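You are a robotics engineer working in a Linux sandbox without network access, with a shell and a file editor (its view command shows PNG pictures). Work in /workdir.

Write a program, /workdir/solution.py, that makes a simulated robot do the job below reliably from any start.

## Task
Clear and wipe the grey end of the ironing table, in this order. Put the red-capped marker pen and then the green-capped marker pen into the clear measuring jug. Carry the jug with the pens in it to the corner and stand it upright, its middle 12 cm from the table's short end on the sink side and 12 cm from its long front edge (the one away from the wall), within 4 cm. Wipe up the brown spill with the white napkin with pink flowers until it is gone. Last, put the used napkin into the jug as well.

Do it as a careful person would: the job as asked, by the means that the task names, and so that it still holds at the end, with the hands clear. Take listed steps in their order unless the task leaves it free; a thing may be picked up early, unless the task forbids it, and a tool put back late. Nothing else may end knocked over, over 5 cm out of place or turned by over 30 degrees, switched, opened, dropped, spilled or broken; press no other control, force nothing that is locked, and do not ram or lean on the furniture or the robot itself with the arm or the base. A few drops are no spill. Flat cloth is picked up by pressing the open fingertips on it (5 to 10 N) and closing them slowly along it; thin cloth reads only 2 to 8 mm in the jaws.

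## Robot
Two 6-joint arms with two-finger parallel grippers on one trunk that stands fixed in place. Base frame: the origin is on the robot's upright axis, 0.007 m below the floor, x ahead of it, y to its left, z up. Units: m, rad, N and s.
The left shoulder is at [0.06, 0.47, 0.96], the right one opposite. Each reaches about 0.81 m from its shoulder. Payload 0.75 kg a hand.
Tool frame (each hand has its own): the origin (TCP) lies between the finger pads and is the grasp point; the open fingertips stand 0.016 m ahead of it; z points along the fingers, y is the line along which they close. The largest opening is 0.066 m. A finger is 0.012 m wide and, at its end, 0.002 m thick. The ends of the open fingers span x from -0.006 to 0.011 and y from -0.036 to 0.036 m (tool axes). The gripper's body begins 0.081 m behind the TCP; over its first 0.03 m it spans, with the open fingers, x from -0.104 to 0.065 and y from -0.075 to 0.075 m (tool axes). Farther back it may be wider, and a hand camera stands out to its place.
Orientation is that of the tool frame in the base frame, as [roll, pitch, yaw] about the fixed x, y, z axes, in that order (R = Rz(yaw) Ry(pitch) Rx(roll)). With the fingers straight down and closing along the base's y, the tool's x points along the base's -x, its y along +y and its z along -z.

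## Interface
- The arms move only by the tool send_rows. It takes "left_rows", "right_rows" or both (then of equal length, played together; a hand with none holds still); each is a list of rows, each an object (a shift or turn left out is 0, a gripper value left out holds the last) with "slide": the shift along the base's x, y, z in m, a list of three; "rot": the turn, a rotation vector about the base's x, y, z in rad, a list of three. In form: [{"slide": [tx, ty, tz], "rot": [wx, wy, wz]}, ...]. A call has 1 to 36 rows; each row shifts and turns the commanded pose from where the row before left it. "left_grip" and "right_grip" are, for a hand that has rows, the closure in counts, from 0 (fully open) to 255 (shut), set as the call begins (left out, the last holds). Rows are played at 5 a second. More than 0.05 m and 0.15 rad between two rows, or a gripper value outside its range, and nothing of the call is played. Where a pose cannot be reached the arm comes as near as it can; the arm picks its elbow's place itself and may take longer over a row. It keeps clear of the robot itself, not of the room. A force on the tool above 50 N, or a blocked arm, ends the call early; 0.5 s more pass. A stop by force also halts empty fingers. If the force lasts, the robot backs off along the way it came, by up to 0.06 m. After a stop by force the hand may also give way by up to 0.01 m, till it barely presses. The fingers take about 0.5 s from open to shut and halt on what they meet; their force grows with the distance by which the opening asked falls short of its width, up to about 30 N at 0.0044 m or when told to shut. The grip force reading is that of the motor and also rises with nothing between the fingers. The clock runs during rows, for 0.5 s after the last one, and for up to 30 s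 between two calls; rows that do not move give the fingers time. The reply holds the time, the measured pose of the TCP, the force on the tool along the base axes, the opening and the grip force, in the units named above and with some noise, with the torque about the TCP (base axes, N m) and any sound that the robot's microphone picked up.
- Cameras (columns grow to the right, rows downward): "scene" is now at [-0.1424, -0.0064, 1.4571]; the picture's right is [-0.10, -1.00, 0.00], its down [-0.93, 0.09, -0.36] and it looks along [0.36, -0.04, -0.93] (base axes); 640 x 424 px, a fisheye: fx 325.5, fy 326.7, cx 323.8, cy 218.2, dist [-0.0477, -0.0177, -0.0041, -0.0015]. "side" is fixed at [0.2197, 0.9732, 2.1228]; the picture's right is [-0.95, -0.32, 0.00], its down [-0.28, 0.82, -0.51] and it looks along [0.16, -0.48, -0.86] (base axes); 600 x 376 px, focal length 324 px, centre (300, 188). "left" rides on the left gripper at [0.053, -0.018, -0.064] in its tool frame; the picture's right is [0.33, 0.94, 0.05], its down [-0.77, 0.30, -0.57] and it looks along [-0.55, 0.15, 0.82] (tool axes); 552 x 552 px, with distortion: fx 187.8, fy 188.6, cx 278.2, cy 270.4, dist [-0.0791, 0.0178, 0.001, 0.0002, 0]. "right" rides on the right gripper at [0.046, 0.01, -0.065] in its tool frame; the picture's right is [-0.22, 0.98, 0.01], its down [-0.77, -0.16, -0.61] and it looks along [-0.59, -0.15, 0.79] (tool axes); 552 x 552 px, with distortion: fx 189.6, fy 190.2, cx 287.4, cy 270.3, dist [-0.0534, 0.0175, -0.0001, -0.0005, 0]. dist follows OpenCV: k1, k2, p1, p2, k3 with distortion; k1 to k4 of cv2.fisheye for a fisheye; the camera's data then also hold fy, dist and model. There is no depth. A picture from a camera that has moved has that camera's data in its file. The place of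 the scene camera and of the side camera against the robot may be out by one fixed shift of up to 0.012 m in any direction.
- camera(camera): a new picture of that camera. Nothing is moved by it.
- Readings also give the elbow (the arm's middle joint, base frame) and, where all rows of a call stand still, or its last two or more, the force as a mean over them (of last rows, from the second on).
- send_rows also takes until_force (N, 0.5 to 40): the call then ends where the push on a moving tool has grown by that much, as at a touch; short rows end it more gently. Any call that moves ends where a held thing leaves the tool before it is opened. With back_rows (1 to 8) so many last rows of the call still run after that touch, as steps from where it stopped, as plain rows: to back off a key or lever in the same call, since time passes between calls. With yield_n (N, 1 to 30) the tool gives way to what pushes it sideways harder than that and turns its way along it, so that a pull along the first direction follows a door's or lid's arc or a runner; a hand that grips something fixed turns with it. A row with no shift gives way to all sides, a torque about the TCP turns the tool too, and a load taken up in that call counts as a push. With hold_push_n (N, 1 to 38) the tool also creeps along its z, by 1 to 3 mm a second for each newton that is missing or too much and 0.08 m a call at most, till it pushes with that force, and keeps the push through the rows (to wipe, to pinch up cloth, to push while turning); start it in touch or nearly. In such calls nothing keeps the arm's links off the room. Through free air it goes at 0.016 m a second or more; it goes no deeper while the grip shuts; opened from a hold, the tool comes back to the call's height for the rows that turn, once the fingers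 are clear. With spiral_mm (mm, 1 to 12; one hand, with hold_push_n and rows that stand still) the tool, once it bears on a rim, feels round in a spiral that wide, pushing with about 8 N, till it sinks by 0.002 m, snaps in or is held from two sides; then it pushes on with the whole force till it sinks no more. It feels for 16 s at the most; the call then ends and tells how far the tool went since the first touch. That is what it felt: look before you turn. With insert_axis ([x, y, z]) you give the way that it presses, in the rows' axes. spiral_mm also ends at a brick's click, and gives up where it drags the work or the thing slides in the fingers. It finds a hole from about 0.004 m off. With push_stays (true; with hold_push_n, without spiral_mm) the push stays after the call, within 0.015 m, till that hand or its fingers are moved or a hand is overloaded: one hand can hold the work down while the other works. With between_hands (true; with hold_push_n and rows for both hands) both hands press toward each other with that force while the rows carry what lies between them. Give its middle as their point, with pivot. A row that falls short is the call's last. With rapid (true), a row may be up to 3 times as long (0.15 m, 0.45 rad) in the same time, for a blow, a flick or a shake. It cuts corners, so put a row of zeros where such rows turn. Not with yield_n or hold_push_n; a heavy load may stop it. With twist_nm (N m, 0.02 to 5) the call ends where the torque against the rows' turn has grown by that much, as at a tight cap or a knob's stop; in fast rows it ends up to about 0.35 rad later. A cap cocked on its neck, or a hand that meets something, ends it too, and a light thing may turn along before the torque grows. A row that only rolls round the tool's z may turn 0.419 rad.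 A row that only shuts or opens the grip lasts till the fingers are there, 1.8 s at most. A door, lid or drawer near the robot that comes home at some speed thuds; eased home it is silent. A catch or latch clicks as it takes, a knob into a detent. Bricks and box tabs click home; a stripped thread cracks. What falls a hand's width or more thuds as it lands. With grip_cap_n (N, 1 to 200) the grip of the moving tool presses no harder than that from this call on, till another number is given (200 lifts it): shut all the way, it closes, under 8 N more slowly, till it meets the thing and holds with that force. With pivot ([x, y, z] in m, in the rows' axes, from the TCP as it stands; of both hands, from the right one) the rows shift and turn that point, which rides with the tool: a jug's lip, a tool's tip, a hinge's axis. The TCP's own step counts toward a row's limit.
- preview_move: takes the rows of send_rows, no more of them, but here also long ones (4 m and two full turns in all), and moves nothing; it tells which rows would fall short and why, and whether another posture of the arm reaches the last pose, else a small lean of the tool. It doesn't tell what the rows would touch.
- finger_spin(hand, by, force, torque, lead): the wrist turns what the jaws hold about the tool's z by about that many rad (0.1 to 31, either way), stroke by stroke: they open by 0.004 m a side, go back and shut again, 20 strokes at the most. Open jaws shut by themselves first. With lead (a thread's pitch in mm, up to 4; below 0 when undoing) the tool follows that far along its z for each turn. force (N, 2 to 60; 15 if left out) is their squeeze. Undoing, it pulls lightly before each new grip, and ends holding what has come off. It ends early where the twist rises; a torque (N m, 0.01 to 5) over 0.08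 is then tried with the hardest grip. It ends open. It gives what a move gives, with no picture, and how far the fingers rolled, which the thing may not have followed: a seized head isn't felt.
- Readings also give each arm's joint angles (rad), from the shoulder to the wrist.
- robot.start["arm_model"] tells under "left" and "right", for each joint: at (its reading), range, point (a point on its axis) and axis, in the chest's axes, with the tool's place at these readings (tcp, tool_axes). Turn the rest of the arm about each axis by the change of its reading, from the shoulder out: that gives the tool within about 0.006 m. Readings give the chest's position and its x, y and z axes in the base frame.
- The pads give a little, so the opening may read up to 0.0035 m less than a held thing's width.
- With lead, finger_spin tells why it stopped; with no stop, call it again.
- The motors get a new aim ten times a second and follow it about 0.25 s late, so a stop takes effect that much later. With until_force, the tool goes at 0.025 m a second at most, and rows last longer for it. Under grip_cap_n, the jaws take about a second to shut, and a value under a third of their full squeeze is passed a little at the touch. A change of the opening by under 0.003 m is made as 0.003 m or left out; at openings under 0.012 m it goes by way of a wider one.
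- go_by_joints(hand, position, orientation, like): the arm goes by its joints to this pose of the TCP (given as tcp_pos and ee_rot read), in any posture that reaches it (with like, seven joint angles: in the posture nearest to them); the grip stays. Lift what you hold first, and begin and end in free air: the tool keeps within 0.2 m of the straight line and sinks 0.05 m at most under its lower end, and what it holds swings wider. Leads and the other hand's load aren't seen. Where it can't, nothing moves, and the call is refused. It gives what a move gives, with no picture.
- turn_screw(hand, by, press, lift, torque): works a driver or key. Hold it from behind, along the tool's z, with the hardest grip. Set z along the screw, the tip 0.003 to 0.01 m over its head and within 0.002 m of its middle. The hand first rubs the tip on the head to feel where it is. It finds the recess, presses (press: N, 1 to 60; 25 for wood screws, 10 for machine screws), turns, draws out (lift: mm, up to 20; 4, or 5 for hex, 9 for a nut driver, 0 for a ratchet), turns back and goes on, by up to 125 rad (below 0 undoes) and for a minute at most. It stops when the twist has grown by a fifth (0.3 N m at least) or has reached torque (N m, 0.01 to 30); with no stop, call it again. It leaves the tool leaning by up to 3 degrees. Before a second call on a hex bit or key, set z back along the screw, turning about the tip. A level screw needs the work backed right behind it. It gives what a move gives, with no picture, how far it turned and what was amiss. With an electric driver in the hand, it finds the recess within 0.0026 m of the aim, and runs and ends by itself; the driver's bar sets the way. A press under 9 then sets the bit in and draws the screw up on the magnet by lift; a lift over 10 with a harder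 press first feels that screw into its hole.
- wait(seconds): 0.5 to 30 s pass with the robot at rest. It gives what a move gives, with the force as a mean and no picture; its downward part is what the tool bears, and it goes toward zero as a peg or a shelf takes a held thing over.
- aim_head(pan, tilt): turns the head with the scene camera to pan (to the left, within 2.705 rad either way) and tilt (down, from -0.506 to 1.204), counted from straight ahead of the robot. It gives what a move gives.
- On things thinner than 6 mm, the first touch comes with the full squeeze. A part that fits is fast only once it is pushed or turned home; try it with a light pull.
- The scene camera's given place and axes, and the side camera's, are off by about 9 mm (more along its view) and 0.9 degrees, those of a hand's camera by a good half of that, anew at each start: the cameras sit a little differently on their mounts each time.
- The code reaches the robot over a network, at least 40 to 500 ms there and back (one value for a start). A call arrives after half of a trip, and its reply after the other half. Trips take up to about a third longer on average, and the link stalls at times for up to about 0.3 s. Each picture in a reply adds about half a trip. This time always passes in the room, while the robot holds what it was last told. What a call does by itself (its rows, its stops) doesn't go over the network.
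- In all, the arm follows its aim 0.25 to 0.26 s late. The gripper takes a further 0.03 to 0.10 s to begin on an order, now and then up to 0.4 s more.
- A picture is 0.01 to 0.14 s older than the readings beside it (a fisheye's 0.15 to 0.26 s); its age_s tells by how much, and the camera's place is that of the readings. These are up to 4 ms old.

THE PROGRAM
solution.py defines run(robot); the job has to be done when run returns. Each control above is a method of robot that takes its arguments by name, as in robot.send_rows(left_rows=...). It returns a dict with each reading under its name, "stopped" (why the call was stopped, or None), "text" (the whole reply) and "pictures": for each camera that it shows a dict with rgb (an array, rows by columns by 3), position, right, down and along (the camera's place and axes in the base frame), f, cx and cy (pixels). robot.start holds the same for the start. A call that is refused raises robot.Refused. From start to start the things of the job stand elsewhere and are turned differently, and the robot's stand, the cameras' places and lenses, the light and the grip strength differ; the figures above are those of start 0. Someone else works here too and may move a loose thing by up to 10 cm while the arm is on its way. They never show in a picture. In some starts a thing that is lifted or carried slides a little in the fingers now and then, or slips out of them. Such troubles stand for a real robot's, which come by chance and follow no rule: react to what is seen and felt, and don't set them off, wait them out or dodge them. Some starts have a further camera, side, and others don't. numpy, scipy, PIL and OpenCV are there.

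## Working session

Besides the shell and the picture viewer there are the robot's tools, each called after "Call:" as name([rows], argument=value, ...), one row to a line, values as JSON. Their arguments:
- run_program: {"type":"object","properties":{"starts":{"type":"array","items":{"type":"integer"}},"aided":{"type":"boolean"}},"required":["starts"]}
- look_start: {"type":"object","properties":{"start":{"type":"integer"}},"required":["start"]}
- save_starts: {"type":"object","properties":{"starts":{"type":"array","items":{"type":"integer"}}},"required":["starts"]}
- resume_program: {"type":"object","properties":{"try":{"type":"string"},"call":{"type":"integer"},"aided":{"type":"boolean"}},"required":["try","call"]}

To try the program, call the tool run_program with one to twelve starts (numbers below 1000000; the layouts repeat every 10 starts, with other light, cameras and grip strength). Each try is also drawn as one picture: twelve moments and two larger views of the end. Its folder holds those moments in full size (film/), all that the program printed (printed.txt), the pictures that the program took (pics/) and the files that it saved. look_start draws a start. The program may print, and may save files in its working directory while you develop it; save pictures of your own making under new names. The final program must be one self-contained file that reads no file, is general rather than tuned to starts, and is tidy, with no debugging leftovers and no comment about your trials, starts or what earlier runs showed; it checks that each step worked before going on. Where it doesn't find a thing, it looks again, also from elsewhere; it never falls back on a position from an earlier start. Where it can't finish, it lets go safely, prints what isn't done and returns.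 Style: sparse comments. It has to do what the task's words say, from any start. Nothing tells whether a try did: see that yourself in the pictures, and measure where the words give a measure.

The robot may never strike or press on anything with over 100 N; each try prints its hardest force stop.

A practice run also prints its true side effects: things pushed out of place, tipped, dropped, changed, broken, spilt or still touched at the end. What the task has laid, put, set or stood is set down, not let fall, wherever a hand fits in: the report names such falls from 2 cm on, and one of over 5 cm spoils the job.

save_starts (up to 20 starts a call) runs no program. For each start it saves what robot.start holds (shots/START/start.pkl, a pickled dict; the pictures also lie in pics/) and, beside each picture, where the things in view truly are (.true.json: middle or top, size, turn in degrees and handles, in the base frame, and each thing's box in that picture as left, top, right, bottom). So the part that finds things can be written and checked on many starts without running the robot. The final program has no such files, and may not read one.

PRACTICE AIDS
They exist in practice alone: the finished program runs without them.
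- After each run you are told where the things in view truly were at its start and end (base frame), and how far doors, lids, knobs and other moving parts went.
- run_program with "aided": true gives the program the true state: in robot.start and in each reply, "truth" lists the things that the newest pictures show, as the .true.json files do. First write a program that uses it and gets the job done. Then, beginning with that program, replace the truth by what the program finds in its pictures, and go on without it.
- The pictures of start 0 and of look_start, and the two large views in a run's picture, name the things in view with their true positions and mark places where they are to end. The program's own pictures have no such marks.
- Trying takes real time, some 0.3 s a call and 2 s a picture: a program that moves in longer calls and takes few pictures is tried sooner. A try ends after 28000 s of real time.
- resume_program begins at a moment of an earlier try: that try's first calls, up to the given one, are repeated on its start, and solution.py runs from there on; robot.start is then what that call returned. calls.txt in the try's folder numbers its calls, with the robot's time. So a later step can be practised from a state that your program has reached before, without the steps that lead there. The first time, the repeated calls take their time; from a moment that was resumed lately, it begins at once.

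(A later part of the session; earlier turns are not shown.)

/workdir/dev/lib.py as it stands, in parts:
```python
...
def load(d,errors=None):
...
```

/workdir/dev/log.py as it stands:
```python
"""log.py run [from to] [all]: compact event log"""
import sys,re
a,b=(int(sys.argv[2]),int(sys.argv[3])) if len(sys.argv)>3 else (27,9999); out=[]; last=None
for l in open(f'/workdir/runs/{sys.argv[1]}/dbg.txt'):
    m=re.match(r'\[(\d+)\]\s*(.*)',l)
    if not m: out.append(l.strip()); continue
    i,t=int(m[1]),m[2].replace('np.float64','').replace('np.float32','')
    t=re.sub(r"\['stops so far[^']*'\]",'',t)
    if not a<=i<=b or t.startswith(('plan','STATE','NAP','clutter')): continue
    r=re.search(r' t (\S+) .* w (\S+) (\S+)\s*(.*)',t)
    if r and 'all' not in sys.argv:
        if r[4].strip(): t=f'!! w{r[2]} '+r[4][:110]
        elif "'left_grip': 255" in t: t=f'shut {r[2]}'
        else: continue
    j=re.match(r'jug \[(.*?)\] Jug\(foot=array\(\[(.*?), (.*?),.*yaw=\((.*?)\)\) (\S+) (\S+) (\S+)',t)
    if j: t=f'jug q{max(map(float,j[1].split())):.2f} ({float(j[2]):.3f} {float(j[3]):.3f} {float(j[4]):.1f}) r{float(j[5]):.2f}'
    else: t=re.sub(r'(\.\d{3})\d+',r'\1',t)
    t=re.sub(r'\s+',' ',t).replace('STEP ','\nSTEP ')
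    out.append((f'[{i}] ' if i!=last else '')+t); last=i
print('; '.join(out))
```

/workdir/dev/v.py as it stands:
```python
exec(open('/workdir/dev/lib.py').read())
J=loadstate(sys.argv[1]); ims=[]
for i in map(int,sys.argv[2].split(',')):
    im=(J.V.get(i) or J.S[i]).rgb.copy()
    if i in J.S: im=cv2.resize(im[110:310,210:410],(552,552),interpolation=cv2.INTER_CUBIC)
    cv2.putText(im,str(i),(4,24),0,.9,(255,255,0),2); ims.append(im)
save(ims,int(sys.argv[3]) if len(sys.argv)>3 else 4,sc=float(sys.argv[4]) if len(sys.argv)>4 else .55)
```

View /workdir/dev/m.png

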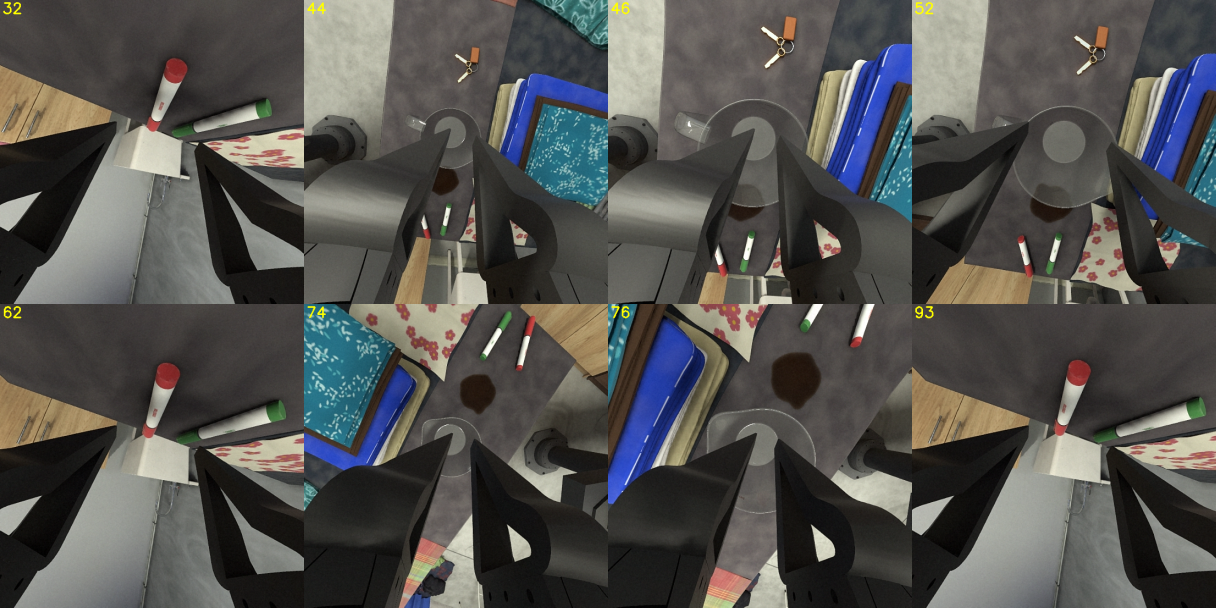

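```bash
cd /workdir && for k in 20 25 27 29; do echo == $k; python dev/log.py 016_start$k | sed 's/pen \(red\|green\) [0-9. ]*\[[^]]*\];//g' | cut -c1-1500; done; python - <<'E'
import pickle,glob,numpy as np
for d in sorted(glob.glob('runs/016*')):
    L=pickle.load(open(d+'/log.pkl','rb')); sh=False; g=[]; F=[]
    for i,(n,k,o) in enumerate(L):
        if 'left_grip' in k: sh=k['left_grip']==255
        if 'left_force' in o:
            F.append((round(np.linalg.norm(o['left_force'])),i))
            if sh: g.append(o['left_grasp_force'])
    print(d,np.percentile(g,[0,5,50,100]) if g else '',sorted(F)[-3:])
E
```

```text
== 20
[30]   pen grasp -1.0 0.022 0.7 0.0 0.0; [32] pen in place [(0.940), (1.0)]; [38] touch 0.385 6.810; [39] shut 0.017; [40] pen drop 2.667 0.4 0.0 0.6 0.012; [43] jug in place 0.611; [45] jug in place 0.675; [55] jug q0.73 (0.429 0.867 5.4) r0.77; contents 616 [314 0 301]; 
STEP putting the green pen into the jug; [59]  pen grasp -1.0 0.022 0.45 0.0 0.0; [61] pen in place [(1.0), (0.902)]; [70] touch -0.603 6.331; [71] shut 0.017; [72] pen drop -2.393 0.3 0.0 -0.2 0.025; [74] jug in place 0.0; [78] jug q0.52 (0.430 0.868 5.4) r0.39; pen drop -2.392 0.3 0.0 -0.2 0.025; [90] jug q0.73 (0.429 0.867 5.4) r0.81; contents 1293 [347 269 675]; 
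STEP standing the jug at the corner; jug carry -2.916 0.0 3.141 0.0; [92] jug in place 0.759; [97] shut 0.003; [106] touch -0.180 7.185; [113] jug q0.62 (0.535 0.600 5.3) r0.69; contents 2216 [512 503 890]; goal [0.529 0.599 0.750] [0.534 0.6 0.750]; 
STEP wiping up the spill; [120] napkin 0.196 0.760 0.065; cloth pinch 0.087 0.707 0.0 0.7 0.001; [122] napkin in place 0.974 0.833; [129] touch -3.214 6.551; cloth slide 1.0 0.1 -0.4; [137] napkin 0.207 0.751 0.062; cloth pinch 0.035 0.692 0.0 0.6 0.001; [139] napkin in place 0.978 0.695; [147] touch -2.719 9.275; [151] !! w0.013 stopped in row 1 (left hand): the held thing left the tool; the commanded pose is now the measured one ['stopp; [153] shut 0.001; [156] peek 0.459 0.14 0.6 0.050; [158] jug in place 0.153; jug q0.26 (0.550 0.637 5.3) r0.29; [159] peek 0.410 0.14 0.0 0.050; [161] jug in place 0.714; strokes -1.2 0.6 1.6 0.023 56 56 0.018; [167] touch 4.153 6.153; [173] peek 0.877 0.14 0.0 0.128; [175] drops 0 hidden 0.035; 
STEP putting the napkin into the jug; [176] peek 0.949 0.14 0.0 0.095; [178] jug in place 0.650; stuffing 0.029 0.0 0.0 0.0 0.0; [193] jug q0.32 (0.536 0.601 5.3) r0.36; folds 0.801 [ 0 1 2 3 4 5 6 7 8 9 12 13 14 15 16 17 18 19 63 64 69 70 71]; stuffing 0.022 1.0 0.333 0.0 0.0; stuffing 0.043 0.0 0.0 0.0 0.0; [214] jug q0.34 (0.538 0.601 5.3) r0.38; folds 0.773 [ 0 2 3 4 5 7 8 9 11 12 13 14 15 16 17 18 63 64]; stuffing 0.022 1.0 0.666 0.0 0.0; stuffing 0.043 0.0 0.0 0.0 0.0; [236] jug q0.52 (0.536 0.601 5.3) r0.57; folds 0.695 [62 63]; 
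STEP confirming the jug's place and the clean table; [240] jug q0.70 (0.537 0.600 5.2) r0.78; [242] drops 0 hidden 0.0
== 25
[30]   pen grasp -1.0 0.022 0.7 0.0 0.0; [32] pen in place [(0.062), (0.062)]; [36]  [40]   pen grasp -1.0 0.022 0.7 0.0 0.0; [42] pen in place [(1.0), (1.0)]; [48] touch -0.087 6.833; [49] shut 0.016; [50] pen drop -2.479 0.4 0.0 0.6 0.013; [53] jug in place 0.523; [55] jug in place 0.577; [65] jug q0.80 (0.311 0.944 5.5) r0.86; contents 1249 [578 0 671]; 
STEP putting the green pen into the jug; [69]  pen grasp -1.0 0.022 0.7 0.0 -0.1; [71] pen in place [(1.0), (1.0)]; [79] touch 0.143 5.543; [80] shut 0.018; [81] pen drop 1.884 0.2 0.0 -0.2 0.027; [83] jug in place 0.327; [85] jug in place 0.493; [96] jug q0.75 (0.306 0.946 5.5) r0.80; contents 1164 [276 253 634]; 
STEP standing the jug at the corner; jug carry -2.838 0.0 0.0 0.0; [98] jug in place 0.611; [103] shut 0.002; [111] touch -0.301 8.119; [118] jug q0.72 (0.454 0.689 5.5) r0.80; contents 2764 [ 786 319 1215]; goal [0.452 0.691 0.748] [0.453 0.689 0.748]; 
STEP wiping up the spill; [125] napkin 0.219 0.748 0.064; cloth pinch 0.057 0.709 0.0 0.7 0.001; [127] napkin in place 0.991 0.656; [133] touch -3.423 6.038; cloth slide 1.0 0.1 0.0; [141] napkin 0.221 0.747 0.062; cloth pinch 0.019 0.707 0.0 0.7 0.001; [143] napkin in place 0.993 0.539; [149] touch -3.56 7.346; [154] shut 0.001; [157] peek 0.303 0.14 0.0 0.064; [159] jug in place 0.515; strokes -1.2 0.6 1.6 0.024 62 62 0.015; [166] touch 4.010 14.010; [172] peek 0.717 0.24 0.0 0.052; [174] drops 0 hidden 0.069; [175] peek 0.976 0.24 0.0 0.009; [177] drops 0 hidden 0.052; [178] peek 0.814 0.24 -0.6 0.013; [180] drops 0 hidden 0.052; strokes -1.2 0.6 1.6 0.024 62 62 0.015; [187] touch 2.599 12.599; [193] peek 0.924 0.24 0.0 0.052; [195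] drops 0 hidden 0.048; [196] peek 0.793 0.19 -0.6 0.047; [198] drops 0 hidden 0.048; [199] peek 0.874 0.19 0.0 0.047; [201] drops 0 hidden 0.046; strokes -1.2 0.6 1.6 0.024 62 62 0.015; [208] touch 3.568 9.568; [214] peek 0.873 0.24 0.0 0.052; [216] drops 0 hidden 0.049; [217] peek 0.972 0.24 0.0 0.015; [219] drops 0 hidden 0.045; [220] peek 0.711 0.24 -0.6 0.014; [222] drops 0 hidden 0.045; 
STEP putting the napkin into the jug; [223] peek 0.306 0.24 0.6 0.106; [225] jug in place 0.506; stuffing 0.043 0.0 0.0 0.0 0.0; [240] jug q0.74 (0.454 0.689 5.5) r0.83; folds 0.447 []; 
STEP confirming the jug's place and the clean table; [244] jug q0.73 (0.454 0.689 5.5) r0.81; [246] drops 0 hidden 0.0
== 27
[30]   pen grasp 1.0 0.022 0.7 0.0 0.0; [32] pen in place [(0.062), (0.062)]; [36]  [40]   pen grasp -1.0 0.022 0.7 0.0 0.0; [42] pen in place [(1.0), (1.0)]; [48] touch -0.053 5.969; [49] shut 0.018; [50] pen drop 2.914 0.4 0.0 0.6 0.014; [52] jug in place 0.705; [54] jug in place 0.719; [64] jug q0.72 (0.270 0.883 2.3) r0.80; contents 932 [401 0 531]; 
STEP putting the green pen into the jug; [68]  pen grasp -1.0 0.034 0.6 0.0 0.0; [70] pen in place [(1.0), (1.0)]; [78] touch -0.519 8.021; [79] shut 0.019; [80] pen drop 0.994 0.5 0.0 0.6 0.014; [82] jug in place 0.634; [84] jug in place 0.680; [94] jug q0.73 (0.272 0.881 2.3) r0.81; contents 1968 [415 597 939]; 
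STEP standing the jug at the corner; jug carry 2.743 0.0 0.0 1.6; [96] jug in place 0.667; [100] shut 0.003; [108] touch 0.381 6.933; [115] jug q0.66 (0.419 0.639 3.9) r0.73; contents 2224 [618 475 842]; goal [0.421 0.640 0.727] [0.419 0.639 0.727]; 
STEP wiping up the spill; [122] napkin 0.202 0.751 0.062; cloth pinch 0.004 0.695 0.0 0.7 0.001; [124] napkin in place 0.984 0.654; [131] touch -2.473 5.573; [136] shut 0.001; [139] peek 0.599 0.24 1.2 0.098; [141] jug in place 0.599; strokes -1.2 0.6 1.6 0.034 58 58 0.019; [149] touch -1.497 8.502; [155] peek 0.966 0.14 -0.6 0.114; [157] drops 0 hidden 0.009; 
STEP putting the napkin into the jug; [158] peek 0.732 0.14 -1.2 0.058; [160] jug in place 0.68; stuffing 0.043 0.0 0.0 0.0 0.0; [175] jug q0.64 (0.420 0.639 4.0) r0.72; folds 0.748 [65]; 
STEP confirming the jug's place and the clean table; [179] jug q0.66 (0.420 0.639 3.9) r0.73; [181] drops 0 hidden 0.0
== 29
[30]   pen grasp -1.0 0.022 0.7 0.0 0.0; [32] pen in place [(1.0), (1.0)]; [38] touch 1.000 8.765; [39] shut 0.020; [40] pen drop -2.498 0.4 0.0 0.4 0.023; [42] jug in place 0.525; [44] jug in place 0.536; [55] jug q0.82 (0.209 0.961 5.5) r0.80; contents 1496 [754 0 740]; 
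STEP putting the green pen into the jug; [59]  pen grasp -1.0 0.022 0.7 0.0 0.0; [61] pen in place [(1.0), (1.0)]; [68] touch -0.447 5.571; [69] shut 0.020; [70] pen drop 2.563 0.4 0.0 0.6 0.015; [72] jug in place 0.455; [74] jug in place 0.701; [85] jug q0.81 (0.209 0.961 5.5) r0.83; contents 2202 [529 664 967]; 
STEP standing the jug at the corner; jug carry 2.388 0.0 0.0 0.0; [87] jug in place 0.616; [92] shut 0.003; [101] touch 0.656 8.360; [108] jug q0.74 (0.364 0.660 5.4) r0.82; contents 3641 [1020 641 1483]; goal [0.361 0.661 0.820] [0.364 0.66 0.820]; 
STEP wiping up the spill; [115] napkin 0.208 0.753 0.077; cloth pinch 0.011 0.710 0.0 0.7 0.001; [117] napkin in place 0.957 0.528; [125] touch -4.276 8.403; [129] !! w0.011 stopped in row 1 (left hand): the held thing left the tool; the commanded pose is now the measured one ['stopp; [131] shut 0.002; [134] peek 0.156 0.14 0.0 0.202; [136] jug in place 0.447; strokes -1.6 0.3 -0.4 0.007 52 52 0.018; [142] touch 0.556 6.556; [147] peek 0.986 0.14 0.6 0.168; [149] drops 2 hidden 0.160; [150] peek 0.998 0.19 0.0 0.048; [152] drops 0 hidden 0.0; 
STEP putting the napkin into the jug; [153] peek 0.872 0.14 0.6 0.158; [155] jug in place 0.603; stuffing 0.043 0.0 0.0 0.0 0.0; [170] jug q0.72 (0.364 0.660 5.4) r0.80; folds 0.683 [65 66]; stuffing 0.036 1.0 0.666 0.0 0.0; stuffing 0.043 0.0 0.0 0.0 0.0; [192] jug q0.69 (0.364 0.660 5.5) r0.77; folds 0.615 [65 66]; 
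STEP confirming the jug's place and the clean table; [196] jug q0.70 (0.364 0.660 5.4) r0.77; [198] drops 0 hidden 0.0
runs/016_start20 [26.2 26.5 27.1 27.5] [(29, 211), (30, 5), (33, 70)]
runs/016_start21 [ 5.7  6.1 23.7 28.6] [(24, 154), (26, 5), (28, 145)]
runs/016_start22 [ 5.2 32.6 32.9 33.5] [(32, 166), (32, 206), (33, 116)]
runs/016_start23 [32.5 32.5 33.1 33.3] [(29, 13), (29, 17), (32, 5)]
runs/016_start24 [ 6.5 30.5 31.  31.6] [(27, 5), (27, 90), (30, 133)]
runs/016_start25 [29.   29.57 30.   30.7 ] [(32, 140), (33, 129), (34, 124)]
runs/016_start26 [0.00e+00 1.00e-02 3.29e+01 3.36e+01] [(44, 131), (44, 132), (49, 100)]
runs/016_start27 [22.5 22.7 23.  23.8] [(33, 78), (33, 137), (35, 48)]
runs/016_start28  [(31, 5), (31, 21), (32, 29)]
runs/016_start29 [ 4.4  4.7 32.7 33.7] [(29, 5), (29, 116), (29, 119)]
```

```bash
cd /workdir && cat dev/ends.py; python dev/ends.py 016_start2{0,1,2,4,5,6,7,9}
```

```text
"""ends.py runs... : last scene picture cropped at the jug + last close hand view of the jug"""
exec(open('/workdir/dev/lib.py').read())
ims=[]
for r in sys.argv[1:]:
    J=loadstate(r); S=[J.S[k] for k in sorted(J.S)]; c=S[-1].pixels(J.things['jug'].top).astype(int)
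    for s in (S[-5:] if len(sys.argv)==2 else S[-1:]): ims.append(cv2.resize(s.rgb[max(0,c[1]-55):c[1]+65,c[0]-75:c[0]+45],(552,552),interpolation=cv2.INTER_CUBIC))
    cv2.putText(ims[-1],r.split('start')[-1],(5,50),0,1.8,(255,255,0),3); ims.append(J.V[sorted(J.V)[-2]].rgb)
save(ims,6,sc=.4)
```

View /workdir/dev/m.png

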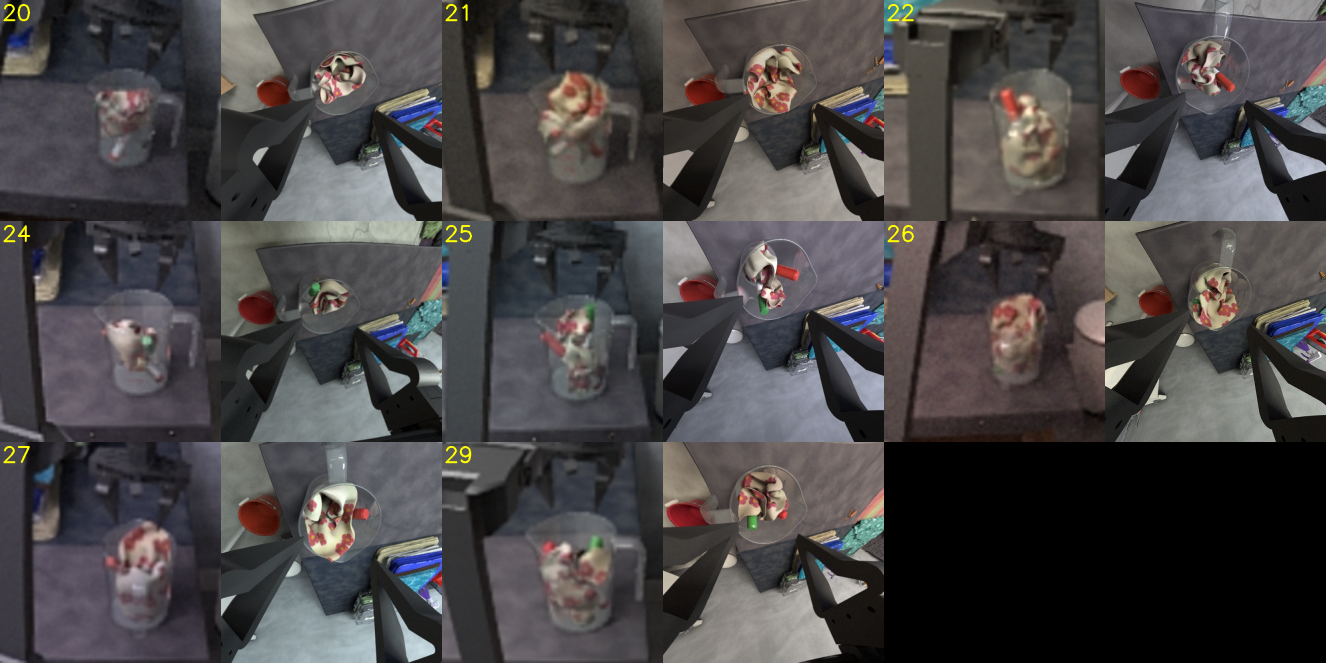

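```bash
cd /workdir && python - <<'E'
import pickle,glob,numpy as np
for d in sorted(glob.glob('runs/01[36]*')):
    L=pickle.load(open(d+'/log.pkl','rb')); sh=False; g=[]
    for i,(n,k,o) in enumerate(L):
        if 'left_grip' in k: sh=k['left_grip']==255
        if 'left_force' in o and sh and o['left_grasp_force']<18: g.append((i,o['left_gripper_width'],o['left_grasp_force']))
    if g and '26' not in d: print(d,g[:8])
E
python dev/log.py 016_start29 123 136 all | tr ';' '\n' | cut -c1-170; python dev/log.py 016_start20 146 156 all | tr ';' '\n' | cut -c1-170;  for k in 21 22 24; do echo == $k; python dev/log.py 016_start$k | sed 's/pen \(red\|green\) [0-9. ]*\[[^]]*\];//g' | cut -c1-900; done; python dev/v.py 016_start20 74,76,78,158,161,175,191,193
```

```text
runs/013_start0 [(150, 0.0027, 4.3), (151, 0.0025, 3.6), (152, 0.0025, 3.7), (154, 0.0025, 3.6), (156, 0.0025, 3.9), (157, 0.0025, 3.6), (158, 0.0027, 4.6), (159, 0.0027, 4.2)]
runs/013_start1 [(172, 0.0022, 11.6), (173, 0.0022, 11.7), (174, 0.0022, 12.0), (175, 0.0022, 11.6), (176, 0.0022, 11.7), (177, 0.0022, 11.4), (178, 0.0022, 11.5), (179, 0.0022, 11.4)]
runs/013_start2 [(40, 0.0228, 0.1), (179, 0.002, 5.8), (180, 0.002, 6.0), (181, 0.002, 5.7), (183, 0.002, 5.9), (185, 0.002, 6.0), (186, 0.002, 5.8), (187, 0.002, 6.3)]
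runs/013_start3 [(141, 0.0075, 10.8)]
runs/013_start4 [(41, 0.0, 17.1), (42, 0.0, 16.8), (111, 0.0096, 1.9)]
runs/013_start6 [(176, 0.0043, 3.3)]
runs/013_start7 [(43, 0.0, 16.2)]
runs/016_start21 [(137, 0.0021, 6.1), (138, 0.0021, 6.1), (139, 0.0021, 6.5), (140, 0.0021, 7.0), (141, 0.0023, 7.0), (142, 0.0027, 8.5), (143, 0.0034, 10.1), (144, 0.0036, 10.8)]
runs/016_start22 [(162, 0.0049, 5.2)]
runs/016_start24 [(132, 0.005, 6.5)]
runs/016_start29 [(131, 0.0027, 6.9), (132, 0.0022, 4.9), (133, 0.0022, 4.9), (135, 0.0022, 4.8), (137, 0.0022, 5.6), (138, 0.0022, 5.3), (139, 0.0022, 4.9), (140, 0.0022, 5.1)]
[123] 1 [ 0. 0. -0.004] t 223.0 [0.582, 0.945, 0.842] F [7.2, 7.1, 9.1] w 0.066 0.1 
 [124] 1 [ 0. 0. -0.004] t 224.0 [0.583, 0.945, 0.842] F [-1.0, 1.5, 9.5] w 0.066 0.0 
 [125] 1 [ 0. 0. -0.004] t 224.9 [0.584, 0.946, 0.842] F [2.9, 4.1, 11.9] w 0.066 0.0 
 touch -4.276 8.403
 [126] 1 [0. 0. 0.] {'left_grip': 51} t 226.5 [0.585, 0.945, 0.842] F [-17.9, -16.7, 9.1] w 0.052 0.2 
 [127] 1 [0. 0. 0.] {'left_grip': 102} t 228.3 [0.586, 0.946, 0.841] F [-2.0, -1.3, 9.2] w 0.037 1.7 
 [128] 1 [0. 0. 0.] {'left_grip': 153} t 229.7 [0.586, 0.946, 0.841] F [-1.7, -0.6, 9.7] w 0.025 2.9 
 [129] 1 [0. 0. 0.] {'left_grip': 204} t 231.4 [0.588, 0.943, 0.842] F [1.6, 1.8, 1.6] w 0.011 1.8 stopped in row 1 (left hand): the held thing left the tool
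 the commanded pose is now the measured one ['stopped in row 1 (left hand): the held thing left the tool
 the commanded pose is now the measured one']
 [130] 3 [-0.003 -0.002 -0.028] t 233.3 [0.59, 0.945, 0.842] F [-3.0, -1.6, 9.9] w 0.011 1.8 
 [131] 1 [0. 0. 0.] {'left_grip': 255} t 239.1 [0.590, 0.945, 0.842] F [-18.4, -15.6, 8.8] w 0.002 6.9 
 [132] 5 [-0.001 -0. 0.06 ] t 240.8 [0.581, 0.936, 0.849] F [1.6, 0.1, -7.5] w 0.002 4.9 
 [133] 17 [-0.189 -0.168 0.292] t 244.9 [0.402, 0.782, 1.166] F [-2.3, -2.0, -9.5] w 0.002 4.9 
 [134] peek 0.156 0.14 0.0 0.202
 [135] 5 [-0.066 0.015 -0. ] t 246.9 [0.338, 0.795, 1.172] F [15.0, 16.5, 13.8] w 0.002 4.8 
 [136] jug in place 0.447
 strokes -1.6 0.3 -0.4 0.007 52 52 0.018
[146] 1 [ 0. -0. -0.004] t 272.8 [0.676, 0.765, 0.765] F [-21.9, -9.9, 11.9] w 0.065 0.1 
 [147] 1 [ 0. -0. -0.004] t 273.7 [0.677, 0.765, 0.765] F [-21.5, -8.9, 14.1] w 0.065 0.0 
 touch -2.719 9.275
 [148] 1 [0. 0. 0.] {'left_grip': 51} t 275.1 [0.678, 0.766, 0.764] F [-22.0, -9.0, 11.1] w 0.051 1.4 
 [149] 1 [0. 0. 0.] {'left_grip': 102} t 276.4 [0.679, 0.766, 0.764] F [-20.6, -8.3, 12.1] w 0.038 2.1 
 [150] 1 [0. 0. 0.] {'left_grip': 153} t 277.6 [0.679, 0.765, 0.764] F [-12.6, -5.0, 11.9] w 0.025 2.3 
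 [151] 1 [0. 0. 0.] {'left_grip': 204} t 279.3 [0.679, 0.766, 0.764] F [-5.6, -2.6, 0.3] w 0.013 3.0 stopped in row 1 (left hand): the held thing left the tool
 the commanded pose is now the measured one ['stopped in row 1 (left hand): the held thing left the tool
 the commanded pose is now the measured one']
 [152] 3 [-0.001 -0.001 -0.027] t 280.7 [0.685, 0.769, 0.764] F [-21.3, -10.1, 13.9] w 0.012 1.0 
 [153] 1 [0. 0. 0.] {'left_grip': 255} t 282.0 [0.686, 0.769, 0.764] F [15.6, 6.9, 11.5] w 0.001 26.6 
 [154] 5 [-0.001 0.001 0.06 ] t 283.8 [0.674, 0.764, 0.779] F [19.9, 10.0, -8.1] w 0.001 27.0 
 [155] 16 [-0.161 -0.07 0.295] t 287.9 [0.527, 0.700, 1.085] F [3.7, 1.0, -5.1] w 0.001 27.1 
 [156] peek 0.459 0.14 0.6 0.050
== 21
[30]   pen grasp 1.0 0.022 0.7 0.0 0.0; [32] pen in place [(0.994), (1.0)]; [40] touch -1.6 7.082; [41] shut 0.015; [42] pen drop -1.180 0.4 0.0 0.6 0.013; [44] jug in place 0.474; [46] jug in place 0.575; [56] jug q0.75 (0.232 0.887 5.4) r0.81; contents 427 [177 0 250]; 
STEP putting the green pen into the jug; [60]  pen grasp -1.0 0.022 0.45 0.0 0.0; [62] pen in place [(0.678), (1.0)]; [69] touch -1.757 5.838; [70] shut 0.019; [71] pen drop 1.262 0.4 0.0 0.6 0.013; [73] jug in place 0.320; [75] jug in place 0.474; [85] jug q0.72 (0.232 0.887 5.4) r0.80; contents 2113 [ 230 488 1334]; 
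STEP standing the jug at the corner; jug carry -0.481 0.0 3.141 0.0; [87] jug in place 0.704; [94] shut 0.002; [103] touch -0.331 6.108; [110] jug q0.75 (0.365 0.652 5.2) r0.82; contents 3230 [ 177 730 1632]; goal [0.368 0.645 0.744] [0.365 0.651 0.744]; 
STEP wiping up the spill; [117] napkin 0.193 0.757 0.063; cloth pinch 0.005 0.665 0.0 0.5 0.001; [119] napkin in place 0.956 0.600; [126] touch -4.108 7.624; [131] shut 0.008; [134] peek 0.960 0.14 1.2 0.167; [136] jug in place 0.636; strokes -1.2 0.6 1.6 0.030 52 52 0.018; [144] touch -3.769 6.230; [150] peek 0.906 0.09 1.2 0.234; [152] drops 0 hidden 0.294; [153] peek 0.999 0.14 -1.2 0.175; [155] drops 0 hidden 0.0; 
STEP putting the napkin into the jug; [156] peek 0.991 0.14 0.6 0.119; [158] jug in place 0.606; stuffing 0.043 0.0 0.0 0.0 0.0; [173] jug q0.73 (0.361 0.653 5.3) r0.81; folds 0.833 []; 
STEP confirming the jug's place and the clean table; [177] jug q0.71 (0.361 0.654 5.3) r0.79; [179] drops 0 hidden 0.0
== 22
[30]   pen grasp -1.0 0.022 0.7 0.0 0.0; [32] pen in place [(0.936), (1.0)]; [38] touch 0.104 7.988; [39] shut 0.021; [40] pen drop -2.894 0.2 0.0 0.2 0.032; [42] jug in place 0.409; [44] jug in place 0.577; [55] jug q0.68 (0.305 1.014 3.6) r0.75; contents 1360 [600 0 760]; 
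STEP putting the green pen into the jug; [59]  pen grasp -1.0 0.022 0.7 0.0 0.0; [61] pen in place [(1.0), (1.0)]; [68] touch -0.901 7.618; [69] shut 0.021; [70] pen drop -2.893 0.2 0.0 0.6 0.016; [72] jug in place 0.572; [74] jug in place 0.632; [85] jug q0.66 (0.304 1.014 3.6) r0.73; contents 3394 [ 594 768 1948]; 
STEP standing the jug at the corner; jug carry -2.369 0.15 0.0 0.0; [87] jug in place 0.764; [93] shut 0.002; [103] touch 0.011 6.353; [110] jug q0.81 (0.432 0.702 3.7) r0.85; contents 3558 [ 636 661 1944]; goal [0.437 0.702 0.809] [0.432 0.702 0.809]; 
STEP wiping up the spill; [117] napkin 0.198 0.757 0.077; cloth pinch 0.120 0.689 0.0 0.6 0.001; [119] napkin in place 0.978 0.769; [125] touch -2.305 6.468; cloth slide 1.0 0.4 0.2; [133] napkin 0.192 0.746 0.075; cloth pinch 0.051 0.681 0.0 0.6 0.001; [135] napkin in place 0.992 0.672; [141] touch -2.181 7.233; cloth slide 1.0 0.2 0.0; [149] napkin 0.197 0.734 0.063; cloth pinch 0.016 0.692 0.0 0.6 0.001; [151] napkin in place 0.983 0.630; [157] touch -2.858 5.578; [162] shut 0.004; [165] peek 0.779 0.14 1.2 0.138; [167] jug in place 0.588; strokes -1.2 0.6 -0.4 0.015 52 52 0.018; [174] touch 0.111 10.111; [179] peek 1.0 0.24 0.6 0.045; [181] drops 0 hidden 0.0; 
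STEP putting the napkin into the jug; [182] peek 0.908 0.19 0.6 0.081; [184] jug in place 0.657; stuffing 0.043 0.0 0.0 0.0 0.0; [199] jug q0.74 (0.433 0.702 3.7) r0.83; folds 0.532 []; 
STEP confirming the jug's place and the clean table; [203] jug q0.71 (0.433 0.703 3.7) r0.79; [205] drops 0 hidden 0.0
== 24
[30]   pen grasp -1.0 0.022 0.7 0.0 0.0; [32] pen in place [(1.0), (1.0)]; [39] touch -1.134 8.753; [40] shut 0.018; [41] pen drop -2.235 0.3 0.0 0.2 0.026; [44] jug in place 0.555; [46] jug in place 0.589; [56] jug q0.72 (0.236 0.907 5.5) r0.79; contents 1067 [531 0 535]; 
STEP putting the green pen into the jug; [60]  pen grasp -1.0 0.022 0.7 0.0 0.0; [62] pen in place [(1.0), (1.0)]; [68] touch -1.373 6.724; [69] shut 0.019; [70] pen drop -1.187 0.3 0.0 0.6 0.013; [72] jug in place 0.615; [74] jug in place 0.714; [84] jug q0.71 (0.236 0.907 5.5) r0.78; contents 1164 [215 523 426]; 
STEP standing the jug at the corner; jug carry -0.664 0.0 3.141 0.0; [86] jug in place 0.733; [93] shut 0.002; [102] touch 0.000 5.850; [109] jug q0.64 (0.377 0.652 5.4) r0.72; contents 1653 [320 311 208]; goal [0.376 0.648 0.759] [0.377 0.651 0.759]; 
STEP wiping up the spill; [116] napkin 0.197 0.763 0.065; cloth pinch 0.002 0.687 0.0 0.6 0.001; [118] napkin in place 0.977 0.699; [127] touch -4.815 8.973; [132] shut 0.005; [135] peek 0.746 0.14 -0.6 0.066; [137] jug in place 0.639; strokes -1.2 0.6 -0.4 0.017 56 56 0.018; [144] touch -2.407 7.592; [149] peek 1.0 0.09 0.0 0.203; [151] drops 0 hidden 0.0; 
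STEP putting the napkin into the jug; [152] peek 1.0 0.14 0.0 0.113; [154] jug in place 0.675; stuffing 0.043 0.0 0.0 0.0 0.0; [169] jug q0.67 (0.376 0.650 5.5) r0.75; folds 0.508 [67]; 
STEP confirming the jug's place and the clean table; [173] jug q0.69 (0.375 0.651 5.5) r0.77; [175] drops 0 hidden 0.0
```

View /workdir/dev/m.png

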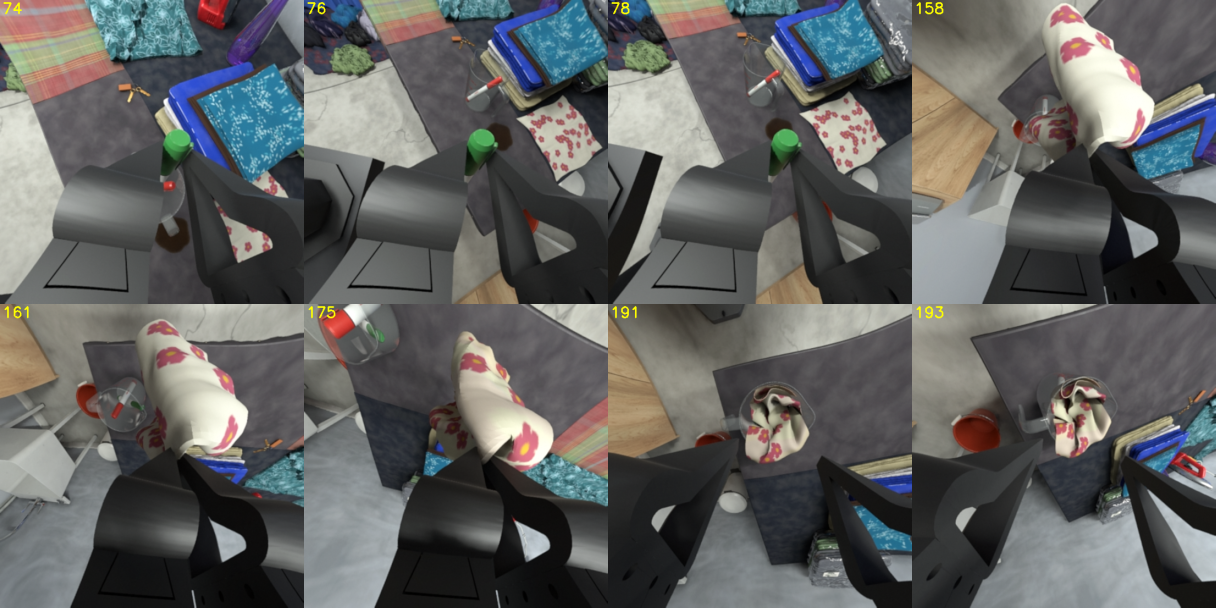

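```bash
cd /workdir && python dev/log.py 013_start2 37 43 all | tr ';' '\n' | cut -c1-190;  python dev/log.py 013_start4 110 113 all | tr ';' '\n' | cut -c1-190; python dev/log.py 013_start7 41 45 all | tr ';' '\n' | cut -c1-190; python - <<'E'
import pickle,glob,numpy as np
for d in sorted(glob.glob('runs/01[36]*')):
    L=pickle.load(open(d+'/log.pkl','rb')); sh=False; g=[]; w=[]
    for i,(n,k,o) in enumerate(L):
        if 'left_grip' in k: sh=k['left_grip']==255
        if 'left_force' in o and sh and i>100: g.append((o['left_grasp_force'],o['left_gripper_width'],i)); w.append(o['left_gripper_width'])
    if g: print(d[5:],min(g),min(w),end=' | ')
E
python dev/v.py 016_start25 174,177,180,246
```

```text
[37] 1 [ 0. -0. -0.004] t 82.3 [0.447, 0.720, 0.829] F [0.5, 4.3, 8.7] w 0.042 1.0 
 [38] 1 [ 0. -0. -0.004] t 83.3 [0.447, 0.720, 0.828] F [-3.3, 2.2, 12.7] w 0.042 1.2 
 touch 0.598 8.080
 [39] 2 [0. 0. 0.] {'left_grip': 255} t 84.6 [0.448, 0.718, 0.828] F [-7.8, -5.1, 12.1] w 0.021 33.3 
 [40] 5 [-0. 0.001 0.06 ] t 86.3 [0.442, 0.715, 0.863] F [-1.4, -2.3, -8.3] w 0.022 0.1 
 pen drop -2.894 0.1 0.0 -0.2 0.031
 [41] 30 [-0.151 0.313 0.271] t 87.8 [0.44, 0.714, 0.865] F [-0.9, -0.9, -1.5] w 0.0 23.7 stopped in row 1 (left hand): the held thing left the tool
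 the commanded pose is now the measured one ['stopped in row 1 (left hand): the held thing left the tool
 the commanded pose is now the measured one']
 [42] 3 [0. 0. 0.] {'left_grip': 147} t 89.4 [0.441, 0.714, 0.866] F [1.7, 1.6, 0.9] w 0.028 0.0 
 [43] 6 [-0.001 0.001 0.08 ] t 91.3 [0.438, 0.716, 0.933] F [-1.6, -2.2, -8.3] w 0.028 0.0 
[110] 2 [0. 0. 0.] {'left_grip': 255} t 196.3 [0.232, 0.863, 0.889] F [1.6, 1.2, 7.0] w 0.002 24.5 
 [111] 5 [-0. -0.001 0.055] t 198.0 [0.231, 0.859, 0.924] F [0.4, 1.1, -12.1] w 0.009 1.9 
 [112] 24 [ 0.148 -0.264 0.003] t 203.4 [0.376, 0.599, 0.936] F [-4.8, -0.9, -8.3] w 0.002 24.7 
 [113] 3 [ 0. 0. -0.025] t 204.6 [0.380, 0.600, 0.923] F [1.3, 1.5, 3.9] w 0.002 24.9 
[41] 2 [0. 0. 0.] {'left_grip': 255} t 90.5 [0.434, 0.658, 0.744] F [-20.0, -10.6, 24.4] w 0.016 21.2 
 [42] 5 [-0. 0.001 0.06 ] t 92.2 [0.435, 0.660, 0.782] F [11.2, 10.0, -10.1] w 0.015 20.8 
 pen drop -1.799 0.3 0.0 0.2 0.028
 [43] 23 [-0.188 0.239 0.235] t 94.7 [0.432, 0.657, 0.922] F [0.3, -0.8, 0.2] w 0.0 16.2 stopped in row 7 (left hand): the held thing left the tool
 the commanded pose is now the measured one ['stopped in row 7 (left hand): the held thing left the tool
 the commanded pose is now the measured one']
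 [44] 3 [0. 0. 0.] {'left_grip': 155} t 96.2 [0.432, 0.657, 0.922] F [-0.1, -0.1, -0.4] w 0.026 0.0 
 [45] 6 [0. 0.001 0.08 ] t 98.1 [0.433, 0.658, 0.99] F [-1.1, -1.9, -9.5] w 0.026 0.1 
013_start0 (3.5, 0.0025, 163) 0.0021 | 013_start1 (11.1, 0.0022, 197) 0.002 | 013_start2 (5.7, 0.002, 181) 0.002 | 013_start3 (10.8, 0.0075, 141) 0.002 | 013_start4 (1.9, 0.0096, 111) 0.0017 | 013_start5 (32.6, 0.0018, 193) 0.0018 | 013_start6 (3.3, 0.0043, 176) 0.0018 | 013_start7 (20.5, 0.0192, 103) 0.0019 | 013_start8 (32.5, 0.0016, 153) 0.0016 | 013_start9 (22.2, 0.0115, 156) 0.0115 | 016_start20 (26.2, 0.0016, 180) 0.0016 | 016_start21 (5.7, 0.0021, 157) 0.0021 | 016_start22 (5.2, 0.0049, 162) 0.0019 | 016_start24 (6.5, 0.005, 132) 0.002 | 016_start25 (29.0, 0.0025, 105) 0.0015 | 016_start26 (3.9, 0.0051, 218) 0.0018 | 016_start27 (22.7, 0.0017, 142) 0.0017 | 016_start29 (4.4, 0.0022, 160) 0.002 | 
```

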